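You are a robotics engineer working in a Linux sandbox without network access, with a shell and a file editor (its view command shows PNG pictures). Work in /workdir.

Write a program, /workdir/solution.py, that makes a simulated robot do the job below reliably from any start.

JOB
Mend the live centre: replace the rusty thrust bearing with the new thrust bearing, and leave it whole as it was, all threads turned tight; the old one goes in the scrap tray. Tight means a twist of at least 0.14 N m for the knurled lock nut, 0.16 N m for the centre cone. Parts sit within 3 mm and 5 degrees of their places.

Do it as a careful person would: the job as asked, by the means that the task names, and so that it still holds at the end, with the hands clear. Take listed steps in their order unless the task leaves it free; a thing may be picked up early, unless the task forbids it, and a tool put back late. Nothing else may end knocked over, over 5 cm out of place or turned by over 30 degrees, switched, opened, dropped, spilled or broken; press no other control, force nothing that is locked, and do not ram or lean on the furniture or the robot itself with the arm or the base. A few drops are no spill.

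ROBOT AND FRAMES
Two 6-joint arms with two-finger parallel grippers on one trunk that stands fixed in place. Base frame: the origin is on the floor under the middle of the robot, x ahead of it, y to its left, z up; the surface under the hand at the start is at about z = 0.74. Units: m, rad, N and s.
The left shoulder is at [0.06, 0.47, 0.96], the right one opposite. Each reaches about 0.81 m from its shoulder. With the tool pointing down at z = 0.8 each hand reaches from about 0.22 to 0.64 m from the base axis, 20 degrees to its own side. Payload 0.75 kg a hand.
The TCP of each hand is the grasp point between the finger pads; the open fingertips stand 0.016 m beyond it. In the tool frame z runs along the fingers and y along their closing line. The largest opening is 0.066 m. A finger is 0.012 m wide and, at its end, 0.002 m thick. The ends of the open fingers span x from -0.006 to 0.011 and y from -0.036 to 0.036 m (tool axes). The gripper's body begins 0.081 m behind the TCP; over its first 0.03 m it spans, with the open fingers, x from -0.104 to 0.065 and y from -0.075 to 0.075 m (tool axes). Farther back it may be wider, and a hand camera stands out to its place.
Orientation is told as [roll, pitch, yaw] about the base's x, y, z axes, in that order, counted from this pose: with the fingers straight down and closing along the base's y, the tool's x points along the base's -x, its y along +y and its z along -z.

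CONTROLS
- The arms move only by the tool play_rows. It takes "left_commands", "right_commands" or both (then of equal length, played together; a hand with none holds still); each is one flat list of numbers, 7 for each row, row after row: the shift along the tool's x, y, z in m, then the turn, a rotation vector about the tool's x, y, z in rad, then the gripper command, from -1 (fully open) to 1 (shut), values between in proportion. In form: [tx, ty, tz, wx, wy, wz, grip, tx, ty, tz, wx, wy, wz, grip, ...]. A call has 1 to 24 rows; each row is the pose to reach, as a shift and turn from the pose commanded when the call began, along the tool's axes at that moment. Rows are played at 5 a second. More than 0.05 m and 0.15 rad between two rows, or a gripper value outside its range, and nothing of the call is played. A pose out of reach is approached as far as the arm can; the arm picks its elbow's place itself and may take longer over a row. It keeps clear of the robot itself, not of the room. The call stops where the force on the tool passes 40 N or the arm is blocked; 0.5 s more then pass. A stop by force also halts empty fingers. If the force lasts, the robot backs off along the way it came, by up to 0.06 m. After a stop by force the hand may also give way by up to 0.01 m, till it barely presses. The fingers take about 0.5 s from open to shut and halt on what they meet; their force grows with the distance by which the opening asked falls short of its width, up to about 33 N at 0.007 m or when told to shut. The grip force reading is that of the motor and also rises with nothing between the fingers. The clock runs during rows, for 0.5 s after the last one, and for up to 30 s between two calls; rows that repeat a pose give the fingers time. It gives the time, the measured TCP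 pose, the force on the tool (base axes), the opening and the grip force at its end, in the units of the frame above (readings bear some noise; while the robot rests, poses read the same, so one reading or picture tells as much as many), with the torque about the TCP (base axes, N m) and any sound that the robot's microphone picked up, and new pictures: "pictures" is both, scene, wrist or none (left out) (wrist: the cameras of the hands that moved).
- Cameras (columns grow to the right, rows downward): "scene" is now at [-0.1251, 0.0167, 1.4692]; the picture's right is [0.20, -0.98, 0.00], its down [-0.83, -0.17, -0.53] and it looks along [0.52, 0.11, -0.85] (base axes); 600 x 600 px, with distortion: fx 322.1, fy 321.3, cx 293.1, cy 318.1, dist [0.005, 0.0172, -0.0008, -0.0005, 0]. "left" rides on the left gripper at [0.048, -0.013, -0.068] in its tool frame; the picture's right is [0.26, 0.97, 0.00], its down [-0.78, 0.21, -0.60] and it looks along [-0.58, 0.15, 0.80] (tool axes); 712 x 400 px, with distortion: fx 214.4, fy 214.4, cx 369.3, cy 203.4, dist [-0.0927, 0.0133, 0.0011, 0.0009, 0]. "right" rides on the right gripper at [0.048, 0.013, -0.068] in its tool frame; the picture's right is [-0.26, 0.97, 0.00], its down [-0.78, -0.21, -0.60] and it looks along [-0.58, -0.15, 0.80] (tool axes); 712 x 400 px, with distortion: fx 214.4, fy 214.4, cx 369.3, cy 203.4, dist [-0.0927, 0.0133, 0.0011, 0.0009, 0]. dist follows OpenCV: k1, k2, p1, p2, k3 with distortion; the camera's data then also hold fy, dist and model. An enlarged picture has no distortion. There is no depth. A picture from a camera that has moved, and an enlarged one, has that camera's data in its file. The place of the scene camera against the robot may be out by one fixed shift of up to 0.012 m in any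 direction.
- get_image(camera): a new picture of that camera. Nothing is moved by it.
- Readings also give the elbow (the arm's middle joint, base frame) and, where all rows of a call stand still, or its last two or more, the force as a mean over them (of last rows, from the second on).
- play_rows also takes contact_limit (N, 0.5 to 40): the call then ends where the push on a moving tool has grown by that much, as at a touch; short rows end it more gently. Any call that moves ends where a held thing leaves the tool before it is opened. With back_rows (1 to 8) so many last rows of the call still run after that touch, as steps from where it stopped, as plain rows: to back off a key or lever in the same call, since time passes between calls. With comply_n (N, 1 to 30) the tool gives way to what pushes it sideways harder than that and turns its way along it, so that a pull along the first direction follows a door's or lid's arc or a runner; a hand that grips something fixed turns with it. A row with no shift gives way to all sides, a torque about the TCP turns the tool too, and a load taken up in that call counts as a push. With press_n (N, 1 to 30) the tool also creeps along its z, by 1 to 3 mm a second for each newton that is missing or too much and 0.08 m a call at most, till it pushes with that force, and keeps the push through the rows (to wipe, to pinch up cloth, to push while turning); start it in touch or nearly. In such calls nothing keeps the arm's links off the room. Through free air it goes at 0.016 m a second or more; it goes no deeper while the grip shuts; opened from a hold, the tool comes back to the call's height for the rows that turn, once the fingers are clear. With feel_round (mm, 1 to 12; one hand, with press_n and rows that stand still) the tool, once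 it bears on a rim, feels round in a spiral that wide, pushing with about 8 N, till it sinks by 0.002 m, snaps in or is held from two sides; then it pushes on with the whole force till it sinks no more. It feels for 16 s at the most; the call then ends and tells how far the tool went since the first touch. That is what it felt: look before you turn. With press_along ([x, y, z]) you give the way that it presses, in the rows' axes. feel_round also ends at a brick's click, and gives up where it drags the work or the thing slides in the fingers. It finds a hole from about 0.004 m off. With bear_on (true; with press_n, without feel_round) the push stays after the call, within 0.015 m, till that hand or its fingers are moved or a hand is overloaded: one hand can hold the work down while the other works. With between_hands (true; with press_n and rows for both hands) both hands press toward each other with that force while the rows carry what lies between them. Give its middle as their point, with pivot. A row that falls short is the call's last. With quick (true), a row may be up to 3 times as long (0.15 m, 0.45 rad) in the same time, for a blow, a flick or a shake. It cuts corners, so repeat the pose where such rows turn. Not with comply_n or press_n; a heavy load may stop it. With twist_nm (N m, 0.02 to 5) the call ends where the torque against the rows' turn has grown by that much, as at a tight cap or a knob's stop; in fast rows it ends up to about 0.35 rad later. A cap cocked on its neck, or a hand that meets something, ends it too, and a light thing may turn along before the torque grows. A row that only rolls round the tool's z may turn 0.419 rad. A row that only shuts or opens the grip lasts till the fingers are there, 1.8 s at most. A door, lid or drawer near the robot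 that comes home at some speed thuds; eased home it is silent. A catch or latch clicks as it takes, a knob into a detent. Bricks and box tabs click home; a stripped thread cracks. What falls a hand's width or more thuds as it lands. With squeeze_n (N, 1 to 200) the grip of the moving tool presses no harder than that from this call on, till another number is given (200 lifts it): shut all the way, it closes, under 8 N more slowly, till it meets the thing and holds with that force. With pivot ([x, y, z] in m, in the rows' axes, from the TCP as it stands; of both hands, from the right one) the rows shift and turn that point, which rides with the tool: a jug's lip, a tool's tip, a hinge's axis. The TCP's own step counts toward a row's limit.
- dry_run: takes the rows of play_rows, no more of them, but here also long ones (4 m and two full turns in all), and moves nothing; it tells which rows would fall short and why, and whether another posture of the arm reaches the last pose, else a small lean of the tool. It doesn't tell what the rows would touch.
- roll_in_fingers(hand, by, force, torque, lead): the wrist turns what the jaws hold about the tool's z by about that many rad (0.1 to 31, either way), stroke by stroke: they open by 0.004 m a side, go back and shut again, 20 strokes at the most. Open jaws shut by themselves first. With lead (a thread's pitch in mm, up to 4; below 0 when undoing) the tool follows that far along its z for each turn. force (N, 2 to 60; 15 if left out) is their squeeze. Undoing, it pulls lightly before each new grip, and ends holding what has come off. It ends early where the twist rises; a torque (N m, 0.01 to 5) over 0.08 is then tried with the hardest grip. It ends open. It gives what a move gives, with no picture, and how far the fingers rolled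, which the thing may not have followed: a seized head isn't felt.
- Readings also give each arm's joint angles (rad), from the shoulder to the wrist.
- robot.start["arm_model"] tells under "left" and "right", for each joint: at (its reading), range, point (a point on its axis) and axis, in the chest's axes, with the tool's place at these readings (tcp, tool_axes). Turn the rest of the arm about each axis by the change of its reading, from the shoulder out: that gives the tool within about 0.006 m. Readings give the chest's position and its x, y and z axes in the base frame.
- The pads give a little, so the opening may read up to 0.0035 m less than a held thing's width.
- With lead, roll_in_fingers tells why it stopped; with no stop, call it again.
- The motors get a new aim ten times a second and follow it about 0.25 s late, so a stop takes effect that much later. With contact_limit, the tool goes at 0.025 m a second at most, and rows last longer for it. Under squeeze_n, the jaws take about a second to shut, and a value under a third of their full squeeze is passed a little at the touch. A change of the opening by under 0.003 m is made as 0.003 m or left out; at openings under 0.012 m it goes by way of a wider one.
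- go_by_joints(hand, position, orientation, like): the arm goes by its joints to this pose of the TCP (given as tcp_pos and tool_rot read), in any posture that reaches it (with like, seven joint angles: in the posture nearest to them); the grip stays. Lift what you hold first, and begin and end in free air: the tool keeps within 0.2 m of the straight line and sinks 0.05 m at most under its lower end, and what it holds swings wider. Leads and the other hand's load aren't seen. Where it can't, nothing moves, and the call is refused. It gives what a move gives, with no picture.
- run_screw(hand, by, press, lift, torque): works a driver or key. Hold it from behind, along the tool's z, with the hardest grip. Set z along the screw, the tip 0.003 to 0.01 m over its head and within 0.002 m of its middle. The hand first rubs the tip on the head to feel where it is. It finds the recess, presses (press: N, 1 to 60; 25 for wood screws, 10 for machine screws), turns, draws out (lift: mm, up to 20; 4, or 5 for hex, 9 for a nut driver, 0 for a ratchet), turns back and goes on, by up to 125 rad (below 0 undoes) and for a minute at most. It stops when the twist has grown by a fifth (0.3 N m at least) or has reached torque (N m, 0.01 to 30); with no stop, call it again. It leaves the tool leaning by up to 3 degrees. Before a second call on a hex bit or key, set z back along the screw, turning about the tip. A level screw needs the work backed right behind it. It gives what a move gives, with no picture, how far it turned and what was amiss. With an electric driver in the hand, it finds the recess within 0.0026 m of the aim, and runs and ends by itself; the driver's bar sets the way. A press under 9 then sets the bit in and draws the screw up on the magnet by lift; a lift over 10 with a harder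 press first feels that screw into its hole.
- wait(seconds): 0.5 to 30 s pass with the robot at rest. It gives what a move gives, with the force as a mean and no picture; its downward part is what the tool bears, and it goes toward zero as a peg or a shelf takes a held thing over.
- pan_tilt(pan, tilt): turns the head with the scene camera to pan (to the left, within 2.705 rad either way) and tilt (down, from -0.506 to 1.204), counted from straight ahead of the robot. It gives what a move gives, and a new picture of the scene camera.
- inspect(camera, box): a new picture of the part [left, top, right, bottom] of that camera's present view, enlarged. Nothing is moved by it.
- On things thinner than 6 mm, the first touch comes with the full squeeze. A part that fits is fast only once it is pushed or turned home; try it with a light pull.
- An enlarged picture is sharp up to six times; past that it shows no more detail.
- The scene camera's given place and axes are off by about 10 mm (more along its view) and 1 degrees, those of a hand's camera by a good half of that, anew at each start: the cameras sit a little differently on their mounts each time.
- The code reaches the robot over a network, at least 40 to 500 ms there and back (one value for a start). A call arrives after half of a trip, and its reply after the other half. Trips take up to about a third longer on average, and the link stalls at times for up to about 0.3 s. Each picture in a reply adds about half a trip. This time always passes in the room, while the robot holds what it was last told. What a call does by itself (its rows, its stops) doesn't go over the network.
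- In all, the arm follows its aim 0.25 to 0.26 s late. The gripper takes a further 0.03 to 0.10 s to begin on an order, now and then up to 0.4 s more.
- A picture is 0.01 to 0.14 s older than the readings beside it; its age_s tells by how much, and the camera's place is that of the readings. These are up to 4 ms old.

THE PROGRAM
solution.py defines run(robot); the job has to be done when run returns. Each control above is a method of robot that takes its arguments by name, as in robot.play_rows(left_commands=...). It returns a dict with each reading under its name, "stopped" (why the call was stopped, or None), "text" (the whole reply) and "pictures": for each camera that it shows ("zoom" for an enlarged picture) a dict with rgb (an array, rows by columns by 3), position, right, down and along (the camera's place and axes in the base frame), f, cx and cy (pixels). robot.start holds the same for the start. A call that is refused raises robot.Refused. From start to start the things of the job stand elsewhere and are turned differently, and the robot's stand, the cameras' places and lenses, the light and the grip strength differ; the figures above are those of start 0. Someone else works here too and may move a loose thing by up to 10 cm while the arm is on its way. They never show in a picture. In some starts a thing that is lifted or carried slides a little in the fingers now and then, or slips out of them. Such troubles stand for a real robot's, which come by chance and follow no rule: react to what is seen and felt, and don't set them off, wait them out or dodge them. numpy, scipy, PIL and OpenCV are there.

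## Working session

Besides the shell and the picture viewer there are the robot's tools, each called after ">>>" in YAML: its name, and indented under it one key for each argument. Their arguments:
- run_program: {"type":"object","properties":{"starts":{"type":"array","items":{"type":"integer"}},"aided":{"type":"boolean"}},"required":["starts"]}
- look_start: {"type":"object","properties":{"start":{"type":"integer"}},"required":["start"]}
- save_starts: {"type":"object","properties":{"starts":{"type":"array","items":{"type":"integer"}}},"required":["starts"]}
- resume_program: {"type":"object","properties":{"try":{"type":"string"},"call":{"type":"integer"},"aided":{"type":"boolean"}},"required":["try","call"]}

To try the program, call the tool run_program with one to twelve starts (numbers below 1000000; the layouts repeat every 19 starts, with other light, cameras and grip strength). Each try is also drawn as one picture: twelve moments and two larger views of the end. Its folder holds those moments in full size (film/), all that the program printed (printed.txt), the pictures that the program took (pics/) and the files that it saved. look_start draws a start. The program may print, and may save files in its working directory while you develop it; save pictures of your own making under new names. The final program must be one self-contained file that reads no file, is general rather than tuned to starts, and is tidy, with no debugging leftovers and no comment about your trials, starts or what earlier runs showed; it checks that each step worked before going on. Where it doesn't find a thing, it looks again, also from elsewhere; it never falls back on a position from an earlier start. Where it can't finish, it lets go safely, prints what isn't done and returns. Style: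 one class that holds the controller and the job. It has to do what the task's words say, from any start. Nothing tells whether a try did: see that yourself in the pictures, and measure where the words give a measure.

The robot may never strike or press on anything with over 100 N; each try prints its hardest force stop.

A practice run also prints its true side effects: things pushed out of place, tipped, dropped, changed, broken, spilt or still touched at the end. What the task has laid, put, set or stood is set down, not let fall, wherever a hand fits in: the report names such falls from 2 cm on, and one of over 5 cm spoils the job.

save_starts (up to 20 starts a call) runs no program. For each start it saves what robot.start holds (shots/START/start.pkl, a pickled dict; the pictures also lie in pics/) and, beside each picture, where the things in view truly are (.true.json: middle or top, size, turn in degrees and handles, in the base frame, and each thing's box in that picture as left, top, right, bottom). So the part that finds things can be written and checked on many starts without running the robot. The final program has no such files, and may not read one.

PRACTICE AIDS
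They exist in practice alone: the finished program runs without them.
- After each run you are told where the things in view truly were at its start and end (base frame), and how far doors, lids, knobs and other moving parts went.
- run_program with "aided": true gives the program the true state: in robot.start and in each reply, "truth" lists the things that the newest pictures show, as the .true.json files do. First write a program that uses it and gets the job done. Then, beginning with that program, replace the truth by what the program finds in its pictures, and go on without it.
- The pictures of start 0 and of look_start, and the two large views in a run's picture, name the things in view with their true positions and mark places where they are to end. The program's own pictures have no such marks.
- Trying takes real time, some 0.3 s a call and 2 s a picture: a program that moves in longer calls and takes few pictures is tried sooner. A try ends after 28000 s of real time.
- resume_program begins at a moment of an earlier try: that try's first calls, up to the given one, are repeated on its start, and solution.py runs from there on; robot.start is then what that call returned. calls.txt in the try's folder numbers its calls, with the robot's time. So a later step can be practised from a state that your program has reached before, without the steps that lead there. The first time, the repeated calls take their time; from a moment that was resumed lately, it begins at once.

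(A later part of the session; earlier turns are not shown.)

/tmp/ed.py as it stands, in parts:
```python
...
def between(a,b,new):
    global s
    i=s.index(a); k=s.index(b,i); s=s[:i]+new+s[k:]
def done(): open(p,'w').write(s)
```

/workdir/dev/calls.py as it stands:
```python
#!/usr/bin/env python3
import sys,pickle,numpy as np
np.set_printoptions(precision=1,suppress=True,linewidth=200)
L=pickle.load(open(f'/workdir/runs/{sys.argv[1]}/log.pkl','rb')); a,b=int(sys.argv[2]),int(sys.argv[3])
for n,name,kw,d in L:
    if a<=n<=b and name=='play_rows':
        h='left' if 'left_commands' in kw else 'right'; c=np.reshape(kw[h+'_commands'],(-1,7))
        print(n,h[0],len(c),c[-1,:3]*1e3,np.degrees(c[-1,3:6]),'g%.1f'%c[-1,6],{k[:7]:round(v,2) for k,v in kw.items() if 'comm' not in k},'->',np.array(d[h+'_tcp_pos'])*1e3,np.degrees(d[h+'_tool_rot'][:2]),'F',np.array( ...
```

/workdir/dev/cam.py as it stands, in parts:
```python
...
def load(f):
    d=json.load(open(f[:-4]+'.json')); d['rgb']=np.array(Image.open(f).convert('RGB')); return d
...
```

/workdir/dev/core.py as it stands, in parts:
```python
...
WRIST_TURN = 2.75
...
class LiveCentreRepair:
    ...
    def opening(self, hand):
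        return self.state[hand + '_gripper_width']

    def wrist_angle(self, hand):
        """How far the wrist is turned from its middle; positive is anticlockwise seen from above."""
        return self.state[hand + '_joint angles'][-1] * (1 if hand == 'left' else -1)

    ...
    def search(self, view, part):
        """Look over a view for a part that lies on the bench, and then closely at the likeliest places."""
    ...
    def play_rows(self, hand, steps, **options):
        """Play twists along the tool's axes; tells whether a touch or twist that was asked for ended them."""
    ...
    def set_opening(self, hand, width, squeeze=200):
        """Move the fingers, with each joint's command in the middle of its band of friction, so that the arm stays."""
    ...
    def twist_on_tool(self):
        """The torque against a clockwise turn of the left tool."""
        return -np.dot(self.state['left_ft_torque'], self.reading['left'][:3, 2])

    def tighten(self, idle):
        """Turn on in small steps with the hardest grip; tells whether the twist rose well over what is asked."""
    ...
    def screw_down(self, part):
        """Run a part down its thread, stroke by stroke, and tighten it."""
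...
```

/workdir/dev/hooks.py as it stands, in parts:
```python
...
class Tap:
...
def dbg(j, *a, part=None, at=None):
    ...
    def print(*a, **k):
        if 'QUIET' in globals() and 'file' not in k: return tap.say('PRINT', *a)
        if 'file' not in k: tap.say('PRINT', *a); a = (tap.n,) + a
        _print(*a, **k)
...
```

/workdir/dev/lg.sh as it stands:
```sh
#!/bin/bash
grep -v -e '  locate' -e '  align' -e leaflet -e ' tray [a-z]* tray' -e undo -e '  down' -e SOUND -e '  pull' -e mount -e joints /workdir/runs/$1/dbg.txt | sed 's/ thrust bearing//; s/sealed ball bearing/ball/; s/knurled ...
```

```bash
cd /workdir; python3 dev/calls.py 034_start67 644 656; sed -n 166,180p <(dev/lg.sh 034_start67); echo; python3 dev/calls.py 034_start72 500 530 | cut -c1-200
```

```text
645 l 11 [ 1.8 -0.1 -3.2] [-0.   0.2  0. ] g-0.3 {} -> [479.7  82.6 883.3] [ 1.1 -0.3] F [-7.7  7.1 -0.6] Tz 0.01 w 0.0446 j6 2.798 
647 l 1 [  2.6   1.5 -10.1] [ 0.2  1.  -0.1] g-0.3 {} -> [480.8  81.8 889. ] [0.9 0. ] F [-4.1  3.6 -1.3] Tz -0.01 w 0.0446 j6 2.796 
648 l 2 [0. 0. 0.] [0. 0. 0.] g1.0 {'squeeze': 25.0} -> [481.1  80.8 888.7] [0.8 0.3] F [-0.4 -0.6  0. ] Tz -0.01 w 0.0257 j6 2.796 
649 l 3 [-1.2  0.3  5.7] [-0.1 -0.4 -0. ] g1.0 {} -> [481.3  80.6 888.7] [0.8 0.4] F [-2.   2.6  3. ] Tz -0.01 w 0.0256 j6 2.796 
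650 l 16 [0.  0.  1.3] [  0.   0. 312.] g1.0 {'twist_n': 0.1} -> [480.8  72.5 889.3] [-0.1  1.8] F [ 2.6 -4.4 -0.6] Tz -0.11 w 0.0194 j6 2.534 in row 3 (
653 l 2 [0. 0. 0.] [0. 0. 0.] g1.0 {'squeeze': 200} -> [481.6  67.7 891.3] [-0.6  2.8] F [-8.5  7.7 -1.6] Tz -0.01 w 0.0 j6 2.557 in row 1 (
654 l 2 [0. 0. 0.] [0. 0. 0.] g-1.0 {'squeeze': 200} -> [481.3  67.8 888.2] [-0.6  2.8] F [ 2.8 -3.8  0.7] Tz -0.01 w 0.066 j6 2.557 
655 l 4 [ -0.4   0.9 -28.5] [0.9 1.4 0. ] g-1.0 {} -> [479.2  69.8 904.4] [-0.8  3.1] F [ 3.3 -3.5 -3.4] Tz 0.02 w 0.066 j6 2.557 
656 l 3 [ 0.4 -0.1 -7.4] [0.3 0.5 0. ] g-1.0 {} -> [479.6  69.3 917. ] [-1.3  3.8] F [ 11.6 -10.3   0.4] Tz 0.02 w 0.066 j6 2.557 
636 stroke False 0.05 -2.639 TRUE z 0.8635 tilt 0
648 grasp nut 0.0257 TRUE z 0.8635 tilt 0
650 stroke True -0.11 2.534 TRUE z 0.8635 tilt 0
652 see left nut [0.4863 0.0821 0.8641] score 0.22 warm -0.01 tilt 0 TRUE z 0.8635 tilt 0 err [0. 0. 0.6]
653 play_rows STOPPED stopped in row 1 (left hand): the held thing left the tool; the commanded pose is now the measured one
653 PRINT Trouble: the nut slipped out of the fingers.
653 STEP fit nut 1 t 950 real 881
660 see left nut [0.4863 0.0821 0.8652] score 0.47 warm -0.01 tilt 0 TRUE z 0.8635 tilt 0 err [0. 0. 1.7]
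664 see scene cone [0.5236 0.3647 0.744 ] score 0.45 warm -0.06 tilt 0 TRUE z 0.7440 tilt 0 err [-3.7 0.6 0. ]
665 see scene rusty [ 0.4562 -0.072 0.744 ] score 0.67 warm 0.68 tilt 0 TRUE z 0.7435 tilt 0 err [ 2.9 -0.1 0.5]
679 grasp nut 0.0254 TRUE z 0.8635 tilt 0
681 stroke True -0.18 2.756 TRUE z 0.8635 tilt 0
683 see left nut [0.4863 0.0821 0.8651] score 0.35 warm -0.02 tilt 0 TRUE z 0.8635 tilt 0 err [0. 0. 1.6]
690 tighten 0.03 [ 0. 0. -0.04 0.09 0.19 0.22 0.29 0.35] 
698 see left nut [0.4863 0.0821 0.8639] score 0.50 warm -0.01 tilt 0 TRUE z 0.8635 tilt 0 err [0. 0. 0.4]

500 l 2 [0. 0. 0.] [0. 0. 0.] g1.0 {'squeeze': 25.0} -> [330.3 180.  881.6] [-0.6  0. ] F [ 0.6 -0.6  2.3] Tz -0.04 w 0.026 j6 2.752 
501 l 3 [-2.8  1.3  9.2] [-0.4 -0.9  0. ] g1.0 {} -> [330.4 180.  881.5] [-0.7  0. ] F [-1.2  1.3 11.6] Tz 0.01 w 0.026 j6 2.752 
502 l 16 [0.  0.  1.3] [  0.    0.  309.5] g1.0 {'twist_n': 0.1} -> [330.3 175.1 880.3] [-1.1  0.8] F [ 5.1 -6.4  0.3] Tz -0.22 w 0.025 j6 2.485 in row 3 (
505 l 2 [0. 0. 0.] [0. 0. 0.] g1.0 {'squeeze': 200} -> [330.4 175.  880.3] [-1.1  0.8] F [ 2.1 -3.9 -1.7] Tz -0.21 w 0.0247 j6 2.489 
506 l 2 [0. 0. 0.] [0.  0.  1.1] g1.0 {} -> [330.4 175.  880.3] [-1.1  0.7] F [ 3.3 -4.2 -0.4] Tz -0.11 w 0.0247 j6 2.489 
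507 l 2 [0. 0. 0.] [0.  0.  1.1] g1.0 {} -> [330.3 175.  880.3] [-1.   0.7] F [ 3.1 -4.1 -3.9] Tz 0.08 w 0.0247 j6 2.48 
508 l 2 [0. 0. 0.] [0.  0.  1.1] g1.0 {} -> [330.4 174.9 880.3] [-1.   0.7] F [ 3.4 -6.2  0. ] Tz 0.14 w 0.0247 j6 2.475 
509 l 2 [0. 0. 0.] [0.  0.  1.1] g1.0 {} -> [330.4 174.8 880.3] [-1.   0.7] F [ 2.6 -5.8  0.3] Tz 0.2 w 0.0247 j6 2.463 
510 l 2 [0. 0. 0.] [0.  0.  1.1] g1.0 {} -> [330.3 174.7 880.3] [-1.1  0.7] F [ 2.3 -5.9 -0.5] Tz 0.25 w 0.0247 j6 2.447 
511 l 2 [0. 0. 0.] [0.  0.  1.1] g1.0 {} -> [330.3 174.6 880.3] [-1.1  0.7] F [ 2.  -5.8  0.3] Tz 0.23 w 0.0247 j6 2.429 
512 l 2 [0. 0. 0.] [0.  0.  1.1] g1.0 {} -> [330.2 174.4 880. ] [-1.1  0.6] F [ 2.6 -5.6  0.1] Tz 0.09 w 0.0242 j6 2.396 
513 l 2 [0. 0. 0.] [0.  0.  1.1] g1.0 {} -> [330.  174.2 880. ] [-1.1  0.6] F [ 3.6 -8.2  0.1] Tz 0.15 w 0.0242 j6 2.381 
514 l 2 [0. 0. 0.] [0.  0.  1.1] g1.0 {} -> [329.8 173.9 880. ] [-1.2  0.6] F [ 5.1 -7.9 -0.4] Tz 0.07 w 0.0239 j6 2.354 
515 l 2 [0. 0. 0.] [0.  0.  1.1] g1.0 {} -> [329.3 173.4 880.3] [-1.1  0.7] F [ 4.3 -6.1  0.6] Tz 0.1 w 0.0239 j6 2.328 
516 l 2 [0. 0. 0.] [0.  0.  1.1] g1.0 {} -> [329.1 173.2 880.3] [-1.1  0.7] F [ 3.  -6.9 -0.6] Tz 0.15 w 0.0237 j6 2.309 
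517 l 2 [0. 0. 0.] [0.  0.  1.1] g1.0 {} -> [329.  173.  880.3] [-1.1  0.6] F [ 3.3 -6.7  0.2] Tz 0.15 w 0.0237 j6 2.297 
518 l 2 [0. 0. 0.] [0.  0.  1.1] g1.0 {} -> [328.9 172.9 880.3] [-1.2  0.6] F [ 3.8 -8.6  0.2] Tz 0.2 w 0.0234 j6 2.285 
519 l 2 [0. 0. 0.] [0.  0.  1.1] g1.0 {} -> [329.2 172.6 880.1] [-1.2  0.6] F [ 3.8 -9.1  0. ] Tz 0.21 w 0.0234 j6 2.267 
520 l 2 [0. 0. 0.] [0.  0.  1.1] g1.0 {} -> [329.1 172.4 880.1] [-1.2  0.6] F [ 2.6 -7.6  0.7] Tz 0.18 w 0.0234 j6 2.251 
521 l 2 [0. 0. 0.] [0.  0.  1.1] g1.0 {} -> [328.8 172.1 880.1] [-1.2  0.6] F [ 2.6 -8.3  0.9] Tz 0.22 w 0.0231 j6 2.227 
522 l 2 [0. 0. 0.] [0.  0.  1.1] g1.0 {} -> [328.4 171.8 880.3] [-1.2  0.6] F [ 2.5 -7.9 -0.8] Tz 0.15 w 0.0229 j6 2.199 
523 l 2 [0. 0. 0.] [0.  0.  1.1] g1.0 {} -> [328.3 171.7 880.3] [-1.2  0.6] F [ 1.9 -7.8 -0.2] Tz 0.14 w 0.0229 j6 2.185 
524 l 2 [0. 0. 0.] [0.  0.  1.1] g1.0 {} -> [328.2 171.6 880.3] [-1.2  0.6] F [ 1.7 -7.9  0.4] Tz 0.25 w 0.0229 j6 2.171 
525 l 2 [0. 0. 0.] [0.  0.  1.1] g1.0 {} -> [327.7 171.3 880.3] [-1.2  0.7] F [ 2.9 -7.9 -0.6] Tz 0.17 w 0.0226 j6 2.136 
526 l 2 [0. 0. 0.] [0.  0.  1.1] g1.0 {} -> [327.6 171.3 880.3] [-1.2  0.7] F [ 3.6 -9.   0.9] Tz 0.18 w 0.0226 j6 2.124 
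527 l 2 [0. 0. 0.] [0.  0.  1.1] g1.0 {} -> [327.4 171.1 880.3] [-1.2  0.7] F [ 2.1 -9.3  0.4] Tz 0.26 w 0.0226 j6 2.108 
528 l 2 [0. 0. 0.] [0.  0.  1.1] g1.0 {} -> [324.6 166.4 881.8] [-1.3  0.8] F [  3.1 -11.3   0.7] Tz -0.04 w 0.0166 j6 2.051 
529 l 2 [0. 0. 0.] [0.  0.  1.1] g1.0 {} -> [322.3 162.5 882.2] [-1.5  1.2] F [ 0.4 -0.5 -1.4] Tz -0.05 w 0.0 j6 2.032 in row 2 (
530 l 2 [0. 0. 0.] [0. 0. 0.] g-1.0 {'squeeze': 200} -> [322.1 162.3 882.3] [-1.5  1.2] F [-0.6  1.5 -0.5] Tz 0.0 w 0.066 j6 2.032 
```

```bash
cd /workdir; python3 dev/calls.py 034_start78 694 730 | cut -c1-200; python3 - <<'E'
import pickle
for run,n in (('034_start67',653),('034_start72',529),('034_start78',729)):
    L=pickle.load(open(f'/workdir/runs/{run}/log.pkl','rb'))
    for k,name,kw,d in L:
        if n-2<=k<=n+1: print(run,k,name,d.get('stopped'),d.get('left_gripper_width'),d.get('left_finger_force'))
E
```

```text
694 l 2 [0. 0. 0.] [0. 0. 0.] g1.0 {'squeeze': 25.0} -> [428.7 123.7 882.2] [-0.4  2.8] F [ 1.4 -1.5  0.2] Tz 0.05 w 0.026 j6 2.747 
695 l 3 [-3.   1.1  9.5] [-0.3 -0.8 -0. ] g1.0 {} -> [428.9 123.7 882. ] [-0.5  3. ] F [ 2.4 -1.9 11.9] Tz 0.03 w 0.026 j6 2.747 
696 l 16 [0.  0.  1.3] [  0.    0.  309.2] g1.0 {'twist_n': 0.1} -> [426.3 119.9 880.5] [-2.5  1.9] F [ 3.2 -3.   1.1] Tz -0.15 w 0.0257 j6 1.957 in row 4 (
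699 l 2 [0. 0. 0.] [0. 0. 0.] g1.0 {'squeeze': 200} -> [426.2 120.  880.5] [-2.5  1.9] F [-1.2  0.5  0.6] Tz -0.15 w 0.0251 j6 1.96 
700 l 2 [0. 0. 0.] [0.  0.  1.1] g1.0 {} -> [426.3 120.  880.5] [-2.5  2. ] F [-1.2  0.2 -0.7] Tz -0.08 w 0.0251 j6 1.96 
701 l 2 [0. 0. 0.] [0.  0.  1.1] g1.0 {} -> [426.3 120.  880.5] [-2.4  2.1] F [-2.   0.9 -0.4] Tz 0.12 w 0.0251 j6 1.955 
702 l 2 [0. 0. 0.] [0.  0.  1.1] g1.0 {} -> [426.2 120.1 880.5] [-2.4  2. ] F [-2.1  1.6  0.3] Tz 0.23 w 0.0251 j6 1.953 
703 l 2 [0. 0. 0.] [0.  0.  1.1] g1.0 {} -> [426.3 120.2 880.5] [-2.4  1.9] F [-1.6  0.1  0. ] Tz 0.26 w 0.0251 j6 1.937 
704 l 2 [0. 0. 0.] [0.  0.  1.1] g1.0 {} -> [426.3 120.2 880.5] [-2.5  1.9] F [ 4.1 -4.2  2.5] Tz 0.25 w 0.0251 j6 1.911 
705 l 2 [0. 0. 0.] [0.  0.  1.1] g1.0 {} -> [426.3 120.2 880.5] [-2.5  1.9] F [ 3.1 -3.5  3. ] Tz 0.22 w 0.0251 j6 1.895 
706 l 2 [0. 0. 0.] [0.  0.  1.1] g1.0 {} -> [426.3 120.3 880.5] [-2.6  1.8] F [ 0.5 -1.7  1.7] Tz 0.22 w 0.0251 j6 1.868 
707 l 2 [0. 0. 0.] [0.  0.  1.1] g1.0 {} -> [426.2 120.3 880.5] [-2.6  1.8] F [ 0.4 -1.9  1.5] Tz 0.26 w 0.0251 j6 1.852 
708 l 2 [0. 0. 0.] [0.  0.  1.1] g1.0 {} -> [426.3 120.4 880.5] [-2.6  1.7] F [ 2.4 -3.7  4. ] Tz 0.27 w 0.0251 j6 1.834 
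709 l 2 [0. 0. 0.] [0.  0.  1.1] g1.0 {} -> [426.2 120.4 880.4] [-2.7  1.7] F [ 2.8 -3.8  2.9] Tz 0.29 w 0.0251 j6 1.812 
710 l 2 [0. 0. 0.] [0.  0.  1.1] g1.0 {} -> [425.6 120.3 880.6] [-2.7  1.6] F [-0.4 -0.8  0.1] Tz 0.02 w 0.0248 j6 1.766 
711 l 2 [0. 0. 0.] [0.  0.  1.1] g1.0 {} -> [425.5 120.2 880.6] [-2.7  1.5] F [-0.6 -0.9  1. ] Tz 0.11 w 0.0245 j6 1.754 
712 l 2 [0. 0. 0.] [0.  0.  1.1] g1.0 {} -> [425.3 120.1 880.6] [-2.7  1.5] F [-0.8 -1.9  1.2] Tz 0.18 w 0.0245 j6 1.74 
713 l 2 [0. 0. 0.] [0.  0.  1.1] g1.0 {} -> [424.8 119.8 880.4] [-2.7  1.4] F [ 0.2 -1.   3.6] Tz 0.04 w 0.0242 j6 1.707 
714 l 2 [0. 0. 0.] [0.  0.  1.1] g1.0 {} -> [424.6 119.8 880.4] [-2.7  1.4] F [ 0.9 -2.3  3.7] Tz 0.07 w 0.0242 j6 1.689 
715 l 2 [0. 0. 0.] [0.  0.  1.1] g1.0 {} -> [424.3 119.3 880.3] [-2.7  1.4] F [-3.2  0.2 -0.6] Tz 0.07 w 0.0239 j6 1.665 
716 l 2 [0. 0. 0.] [0.  0.  1.1] g1.0 {} -> [424.  119.2 880.3] [-2.7  1.3] F [-1.3 -1.1 -0.8] Tz 0.05 w 0.0239 j6 1.642 
717 l 2 [0. 0. 0.] [0.  0.  1.1] g1.0 {} -> [423.8 119.2 880.3] [-2.7  1.3] F [-3.   1.8  0.8] Tz 0.07 w 0.0236 j6 1.625 
718 l 2 [0. 0. 0.] [0.  0.  1.1] g1.0 {} -> [423.7 119.4 880.4] [-2.7  1.3] F [-2.7  0.2 -1.1] Tz 0.07 w 0.0236 j6 1.609 
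719 l 2 [0. 0. 0.] [0.  0.  1.1] g1.0 {} -> [423.5 119.3 880.4] [-2.7  1.3] F [-3.4 -0.3  0.2] Tz 0.1 w 0.0236 j6 1.593 
720 l 2 [0. 0. 0.] [0.  0.  1.1] g1.0 {} -> [423.4 119.2 880.4] [-2.7  1.2] F [-2.5 -0.4 -0.4] Tz 0.22 w 0.0236 j6 1.583 
721 l 2 [0. 0. 0.] [0.  0.  1.1] g1.0 {} -> [423.2 119.1 880.3] [-2.7  1.1] F [-2.1  0.6  0.6] Tz 0.22 w 0.0232 j6 1.567 
722 l 2 [0. 0. 0.] [0.  0.  1.1] g1.0 {} -> [422.5 119.3 880.3] [-2.6  1.1] F [-3.1  0.4 -0.1] Tz 0.21 w 0.0232 j6 1.541 
723 l 2 [0. 0. 0.] [0.  0.  1.1] g1.0 {} -> [422.1 118.9 880.3] [-2.6  0.9] F [-5.1  1.3  1.6] Tz 0.16 w 0.0229 j6 1.52 
724 l 2 [0. 0. 0.] [0.  0.  1.1] g1.0 {} -> [421.8 118.5 880.4] [-2.5  0.9] F [-7.   2.3  0.7] Tz 0.24 w 0.0229 j6 1.508 
725 l 2 [0. 0. 0.] [0.  0.  1.1] g1.0 {} -> [421.7 118.5 880.4] [-2.5  0.9] F [-6.7  3.8 -0.3] Tz 0.29 w 0.0229 j6 1.497 
726 l 2 [0. 0. 0.] [0.  0.  1.1] g1.0 {} -> [421.4 118.7 880.2] [-2.4  0.8] F [-8.2  3.7 -0.3] Tz 0.15 w 0.0226 j6 1.464 
727 l 2 [0. 0. 0.] [0.  0.  1.1] g1.0 {} -> [421.  118.7 880.1] [-2.4  0.8] F [-8.4  4.6 -0.2] Tz 0.27 w 0.0226 j6 1.447 
728 l 2 [0. 0. 0.] [0.  0.  1.1] g1.0 {} -> [420.9 118.5 880.1] [-2.4  0.8] F [-6.4  3.   3.6] Tz 0.14 w 0.0223 j6 1.424 
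729 l 2 [0. 0. 0.] [0.  0.  1.1] g1.0 {} -> [411.7 112.4 879.4] [-1.9  1.5] F [-2.3  2.2 -0.8] Tz -0.05 w 0.0 j6 1.395 in row 2 (
730 l 2 [0. 0. 0.] [0. 0. 0.] g-1.0 {'squeeze': 200} -> [411.7 112.8 879.4] [-1.8  1.5] F [-2.4  1.1 -0.5] Tz 0.01 w 0.066 j6 1.4 
034_start67 651 inspect None None None
034_start67 652 inspect None None None
034_start67 653 play_rows stopped in row 1 (left hand): the held thing left the tool; the commanded pose is now the measured one 0.0 24.2
034_start67 654 play_rows None 0.066 0.0
034_start72 527 play_rows None 0.0226 32.1
034_start72 528 play_rows None 0.0166 32.8
034_start72 529 play_rows stopped in row 2 (left hand): the held thing left the tool; the commanded pose is now the measured one 0.0 23.1
034_start72 530 play_rows None 0.066 0.1
034_start78 727 play_rows None 0.0226 30.1
034_start78 728 play_rows None 0.0223 29.6
034_start78 729 play_rows stopped in row 2 (left hand): the held thing left the tool; the commanded pose is now the measured one 0.0 26.3
034_start78 730 play_rows None 0.066 0.1
```

```bash
cd /workdir; grep -h "tighten" runs/03[14]_start*/dbg.txt runs/02[56]_start*/dbg.txt | python3 -c "
import sys,re,numpy as np
for l in sys.stdin:
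    m=re.search(r'tighten( NOT)? (\S+) \[(.*)\]',l)
    if not m: continue
    t=np.array(m[3].split(),float)
    print('NOT' if m[1] else '   ',m[2],len(t),'m5 %.2f'%np.convolve(t,np.ones(5)/5).max(), end=' | ')
"; echo; awk '$1>=318 && $1<=350' runs/034_start77/dbg.txt | cut -c1-170
```

```text
    0.03 10 m5 0.27 |     0.03 21 m5 0.31 |     0.03 16 m5 0.24 |     0.03 12 m5 0.28 |     0.03 11 m5 0.23 |     0.04 13 m5 0.29 |     0.03 10 m5 0.23 |     0.03 16 m5 0.27 |     0.05 9 m5 0.24 |     0.04 9 m5 0.28 |     0.05 11 m5 0.22 |     0.04 9 m5 0.25 |     0.03 9 m5 0.24 |     0.03 15 m5 0.27 |     0.04 14 m5 0.24 |     0.02 11 m5 0.28 |     0.02 10 m5 0.24 |     0.04 10 m5 0.28 |     0.03 16 m5 0.24 |     0.04 7 m5 0.21 |     0.05 10 m5 0.24 |     0.05 12 m5 0.28 |     0.04 12 m5 0.23 |     0.04 9 m5 0.28 |     0.03 8 m5 0.23 |     0.04 17 m5 0.27 |     0.02 7 m5 0.17 |     0.04 18 m5 0.27 |     0.03 7 m5 0.19 |     0.07 16 m5 0.28 |     0.05 8 m5 0.22 |     0.05 12 m5 0.28 | NOT 0.06 21 m5 0.21 |     0.03 19 m5 0.20 |     0.01 14 m5 0.27 |     0.04 29 m5 0.24 |     0.04 22 m5 0.26 |     0.03 19 m5 0.23 |     0.03 12 m5 0.26 |     0.05 12 m5 0.23 |     0.04 9 m5 0.32 |     0.03 11 m5 0.23 |     0.03 8 m5 0.20 |     0.05 32 m5 0.24 |     0.06 13 m5 0.28 |     0.03 9 m5 0.24 |     0.03 26 m5 0.28 |     0.02 14 m5 0.25 |     0.03 13 m5 0.25 |     0.03 16 m5 0.29 |     0.04 16 m5 0.25 |     0.04 11 m5 0.27 |     0.03 12 m5 0.24 |     0.02 8 m5 0.21 |     0.03 21 m5 0.23 |     0.05 24 m5 0.27 |     0.05 13 m5 0.26 |     0.03 14 m5 0.27 |     0.03 10 m5 0.24 |     0.06 21 m5 0.29 |     0.03 12 m5 0.24 |     0.04 20 m5 0.28 |     0.04 14 m5 0.24 |     0.05 12 m5 0.28 |     0.04 18 m5 0.26 |     0.04 11 m5 0.26 |     0.04 12 m5 0.24 |     0.05 14 m5 0.27 | 
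318   hold sealed ball bearing [ 2.6  0.  18. ] 0.58 [ 2.5  0.  18. ] 0.59 tip -0.6 TRUE z 0.8865 tilt 0 err [-0.3  0.2  0.6]
320   locate 3 [ 0.05 -0.04 -0.   -0.02 -0.02  0.1 ] 0.2 
321   hold sealed ball bearing [ 2.6  0.  18. ] 0.54 [ 2.5  0.  18. ] 0.54 tip -0.6 TRUE z 0.8525 tilt 0 err [-0.1  0.6  0.8]
321   pushed 5 0.8533 TRUE z 0.8525 tilt 0
326   locate 4 [ 0.05  0.01 -0.04  0.01 -0.03  0.05] 0.4 
327 see left sealed ball bearing [0.4299 0.1843 0.8526] score 0.50 warm -0.90 tilt 0 TRUE z 0.8525 tilt 0 err [0.1 0.6 0.1]
327 STEP fit knurled lock nut 0  t 489 real 453
327 pick left knurled lock nut [0.3908 0.3522 0.744 ] [0. 0. 0.] yaw 5.37 lean 0.0 gap 0.011 cost 0.35 margin 0.018 
332 see left knurled lock nut [0.391  0.3517 0.7439] score 0.48 warm -0.01 tilt 0 TRUE z 0.7435 tilt 0 err [0.3 0.  0.4]
335 see left knurled lock nut [0.3854 0.3448 0.7466] score 0.06 warm -0.11 tilt 0 TRUE z 0.7435 tilt 0 err [-73.4   6.1   3.1]
335   pick [ 0.3 -0.3 -4.5] [ 0. -0.  0.] 
337 see left knurled lock nut [0.3858 0.3459 0.7458] score 0.06 warm -0.10 tilt 0 TRUE z 0.7435 tilt 0 err [-73.    7.3   2.2]
337   pick [-0.6  0.4  0.5] [ 0.2 -0.2  0.3] 
339   grasp knurled lock nut 0.0 TRUE z 0.7435 tilt 0
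340 PRINT Trouble: the fingers missed the knurled lock nut.
340 STEP fit knurled lock nut 1  t 508 real 467
344 leaflet [0.5793 0.1902] 0.01 0.57 
344 tray parts tray [0.4333 0.4087 3.1314] 0.0017 
344 tray scrap tray [0.3557 0.0497 3.2921] 0.001 
345 see scene centre cone [0.4797 0.4625 0.744 ] score 0.42 warm -0.07 tilt 0 TRUE z 0.7440 tilt 0 err [ 4.  -1.1  0. ]
346 see scene rusty thrust bearing [0.3537 0.052  0.744 ] score 0.65 warm 0.66 tilt 0 TRUE z 0.7435 tilt 0 err [-2.1  1.4  0.5]
349 see scene knurled lock nut [0.4623 0.3388 0.744 ] score 0.61 warm -0.07 tilt 0 TRUE z 0.7435 tilt 0 err [3.5 0.2 0.5]
350 see scene knurled lock nut [0.4623 0.3389 0.744 ] score 0.60 warm -0.07 tilt 0 TRUE z 0.7435 tilt 0 err [3.5 0.3 0.5]
```

```bash
cd /workdir; cp dev/core.py dev/core_034.py; cat /tmp/ed.py; cat > /tmp/e1.py <<'E'
exec(open('/tmp/ed.py').read())
between('    def tighten(self, idle):', '    def screw_down(self, part):', '''    def tighten(self, idle):
        """Turn on in small steps with the hardest grip, till the twist is far over what is asked or the fingers give way.

        Tells whether the twist rose well over what is asked.
        """
        part, twists = self.held.part, [0, 0]

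        def can_go_on():
            return self.opening('left') > 2 * part.radius - 0.003 and self.wrist_angle('left') > -WRIST_TURN - 0.2

        if can_go_on():
            self.set_opening('left', 0)
        while can_go_on() and len(twists) < 42:
            self.play_rows('left', [[0, 0, 0, 0, 0, 0.02]] * 2)
            twists.append(self.twist_on_tool() - idle)
            if np.mean(twists[-3:]) > 1.75 * part.tight:
                self.dbg('  tighten', round(idle, 2), np.round(twists, 2))
                return True
        self.dbg('  tighten NOT', round(idle, 2), np.round(twists, 2))
        return np.convolve(twists, np.ones(6) / 6).max() > 1.4 * part.tight

''')
done()
E
python3 /tmp/e1.py; grep -n -A24 'def tighten' dev/core.py
```

```text
p='/workdir/dev/core.py'; s=open(p).read()
def rep(a,b,n=1):
    global s
    assert s.count(a)==n,(s.count(a),a)
    s=s.replace(a,b)
def between(a,b,new):
    global s
    i=s.index(a); k=s.index(b,i); s=s[:i]+new+s[k:]
def done(): open(p,'w').write(s)
1416:    def tighten(self, idle):
1417-        """Turn on in small steps with the hardest grip, till the twist is far over what is asked or the fingers give way.
1418-
1419-        Tells whether the twist rose well over what is asked.
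1420-        """
1421-        part, twists = self.held.part, [0, 0]
1422-
1423-        def can_go_on():
1424-            return self.opening('left') > 2 * part.radius - 0.003 and self.wrist_angle('left') > -WRIST_TURN - 0.2
1425-
1426-        if can_go_on():
1427-            self.set_opening('left', 0)
1428-        while can_go_on() and len(twists) < 42:
1429-            self.play_rows('left', [[0, 0, 0, 0, 0, 0.02]] * 2)
1430-            twists.append(self.twist_on_tool() - idle)
1431-            if np.mean(twists[-3:]) > 1.75 * part.tight:
1432-                self.dbg('  tighten', round(idle, 2), np.round(twists, 2))
1433-                return True
1434-        self.dbg('  tighten NOT', round(idle, 2), np.round(twists, 2))
1435-        return np.convolve(twists, np.ones(6) / 6).max() > 1.4 * part.tight
1436-
1437-    def screw_down(self, part):
1438-        """Run a part down its thread, stroke by stroke, and tighten it."""
1439-        gain = PITCH * WRIST_TURN / np.pi
1440-        idle = [0.03]
```

```bash
cd /workdir; for p in "knurled lock nut" "centre cone"; do grep -h "grasp $p" runs/0[23]*_start*/dbg.txt | sed "s/.*$p //" | awk '$1>0.015{printf "%.4f\n",$1}' | sort -n | uniq -c | tr '\n' ';' | sed 's/  */ /g'; echo; done
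```

```text
 3 0.0250; 9 0.0251; 94 0.0252; 67 0.0253; 100 0.0254; 67 0.0255; 50 0.0256; 101 0.0257; 103 0.0258; 165 0.0259; 121 0.0260; 10 0.0261; 3 0.0418;
 2 0.0390; 2 0.0393; 1 0.0395; 1 0.0399; 2 0.0400; 1 0.0402; 55 0.0403; 11 0.0404; 24 0.0405; 27 0.0406; 20 0.0407; 17 0.0408; 17 0.0409; 21 0.0410; 12 0.0411; 12 0.0412; 22 0.0413; 33 0.0414; 23 0.0415; 116 0.0416; 39 0.0417; 91 0.0418; 5 0.0419;
```

```bash
cd /workdir; cat > dev/final.sh <<'E'
#!/bin/bash
grep -v 'self\.dbg(' /workdir/dev/core.py > /workdir/solution.py
cp /workdir/solution.py /workdir/dev/final.py
E
chmod +x dev/final.sh; dev/final.sh; python3 -m pyflakes solution.py 2>&1 | head; python3 - <<'E'
import ast,re,collections
src=open('/workdir/solution.py').read(); t=ast.parse(src)
words=collections.Counter(re.findall(r'[A-Za-z_]\w*',src))
for n in t.body:
    names=[]
    if isinstance(n,(ast.FunctionDef,ast.ClassDef)): names=[n.name]
    if isinstance(n,ast.Assign): names=[x.id for tg in n.targets for x in ast.walk(tg) if isinstance(x,ast.Name)]
    if isinstance(n,(ast.Import,ast.ImportFrom)): names=[a.asname or a.name for a in n.names]
    for k in names:
        if words[k]<2: print('unused top',k)
for f in ast.walk(t):
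    if isinstance(f,ast.FunctionDef):
        if words[f.name]<2 and f.name not in('run','__init__'): print('unused fn',f.name)
        st={x.id for x in ast.walk(f) if isinstance(x,ast.Name) and isinstance(x.ctx,ast.Store)}|{a.arg for a in f.args.args}
        ld={x.id for x in ast.walk(f) if isinstance(x,ast.Name) and isinstance(x.ctx,ast.Load)}
        for k in st-ld-{'_','self'}: print('unused local',f.name,k)
att=collections.defaultdict(lambda:[0,0])
for x in ast.walk(t):
    if isinstance(x,ast.Attribute): att[x.attr][isinstance(x.ctx,ast.Load)]+=1
print([k for k,v in att.items() if v[1]==0])
for x in ast.walk(t):
    if isinstance(x,ast.Call) and getattr(x.func,'id','')=='SimpleNamespace':
        for k in x.keywords:
            if k.arg and att[k.arg][1]==0: print('unused field',k.arg,x.lineno)
L=src.split('\n'); print(len(L), [(i+1,len(l)) for i,l in enumerate(L) if len(l)>125])
print(collections.Counter(len(l)//10*10 for l in L))
E
```

```text
python3.13: No module named pyflakes
unused local put_down touched
[]
1540 [(84, 131), (302, 126), (842, 127), (1047, 130), (1078, 127), (1082, 134), (1118, 126)]
Counter({0: 232, 30: 200, 20: 198, 40: 156, 60: 120, 80: 115, 70: 106, 50: 101, 90: 94, 110: 64, 100: 62, 10: 56, 120: 33, 130: 3})
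```

```bash
cd /workdir; awk 'length($0)>120 && !/self\.dbg\(/ {print NR": "$0}' dev/core.py
```

```text
74: NEW = Part('new thrust bearing', 0.016, 0.0073, 0.015, 0.8235, 0, 0, 0.0185, 0, (-0.45, 0.35), ((0.016, 0), (0.016, 0.015)),
79: BALL = Part('sealed ball bearing', 0.016, 0.0073, 0.011, 0.8525, 0, 0, 0.018, 0, (-3, -0.3), ((0.016, 0), (0.016, 0.011)),
84: CONE = Part('centre cone', 0.0209, 0, 0.104, 0.813, 0.005, 0.16, 0.036, 5, (-0.6, 0.6), ((0.0209, 0), (0.0209, 0.072), (0, 0.104)),
302:             angle, rises = facing + side * np.arccos(slant), np.arange(0.002, high - low - 0.001, min(0.004, part.height / 7))
332:     all_round is the share of the score that goes by the least supported direction, so that a tray's wall counts for little.
346:         moves = np.float32(np.r_[units + 0 * points, np.cross(units, points - pivot)] @ view.pose[:3, :3]).transpose(2, 0, 1)
352:             pixels = moved[:2] / np.maximum(moved[2], 1e-3) * np.float32(view.f) + np.float32(view.centre)[:, None, None]
372:     fits = [fit_part(view, part, lying(part, place, tilt), [*span, 0, 0, 0], step=max(0.002, 0.035 * part.height), finest=1,
636:                    if part in self.upset or not self.see(view.camera, part, self.resting(last[part]), [0.012, 0.012, 0])]
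750:             pose, score = self.look_at_part(view.camera, part, self.resting(place_and_tilt(part, rough)[0]), [span, span, 0])
846:             return np.concatenate([self.screw_misfit(view, plate, nudge(view.reading, view.jacobian @ (joints + play)) @ mount)
866:                 self.travel(hand, upright(apply(stand, [x, y, z]), outward + twist * (1 if distance < 0.6 else 0.45), lean))
880:             fit = least_squares(lambda x: np.r_[self.screw_misfit(view, self.plate, nudge(view.reading, x * spread)), x],
1054:         bodies = [self.on_axis(base) + cylinder(0.021, NEW.seat - base), self.on_axis(base) + cylinder(0.007, SPINDLE_TOP - base)]
1072:         A tilted part is gripped near its level diameter, with a lean that lets the hand set it upright. One that can only
1079:         for base, place, lean in sorted(((cost + abs(lean - usual), place, lean) for cost, place in spots for lean in leans),
1085:                 tool = self.carry_pose(place, yaw, lean) if self.holds(hand) else grasp_pose(part, place, yaw, lean, tilt=tilt)
1089:                     cost += (abs(lean - usual) > 1) * (1 + (tool @ self.held.pose)[:3, 2] @ turn(UP * self.yaw_at(hand, place))[:, 0])
1092:                 cost += sum(0.6 for way in self.misses if apart(way.place, place) < 0.02 and np.cos(way.yaw - yaw) > 0.8)
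1093:                 easy = 0.23 < stretch(hand, tool) < REACH and abs(roll) < 1.5 and 0.35 < bend < 2.05 and abs(twist) < 2.62
1109:             ways = [way for arm in SHOULDERS if (way := self.plan(arm, part, [(0, place + UP * rise)], LEANS, margin, tilt))]
1125:         places = apply(self.trays[tray], grid(*[np.linspace(-half, half, tray.rows) for half in reach], [TRAY_FLOOR - TABLE]))
1141:         spots = [((-1 if part is CONE else 0.5) * place[:2].sum(), place) for place in self.tray_spots(PARTS_TRAY, part)]
1154:         spots = [(8 * apart(place, self.trays[SCRAP_TRAY][:3, 3]), place) for place in self.tray_spots(SCRAP_TRAY, part)]
1155:         ways = [way for hand in hands if (way := self.plan(hand, part, spots, LEANS[np.abs(LEANS) < 0.55], margin=0.01))]
1232:         if apart(self.places[part], way.place) > 0.012 or (planned @ seen if part.thread else abs(planned @ seen)) < 0.95:
1258:         if len(pixels) < 100 or any(cv2.pointPolygonTest(cv2.convexHull(pixels.astype(np.float32)), tuple(point), False) < 0
1292:         """Get a part into a hand with one of the leans; what lies tilted or far off is first set upright within reach."""
1417:         """Turn on in small steps with the hardest grip, till the twist is far over what is asked or the fingers give way.
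```

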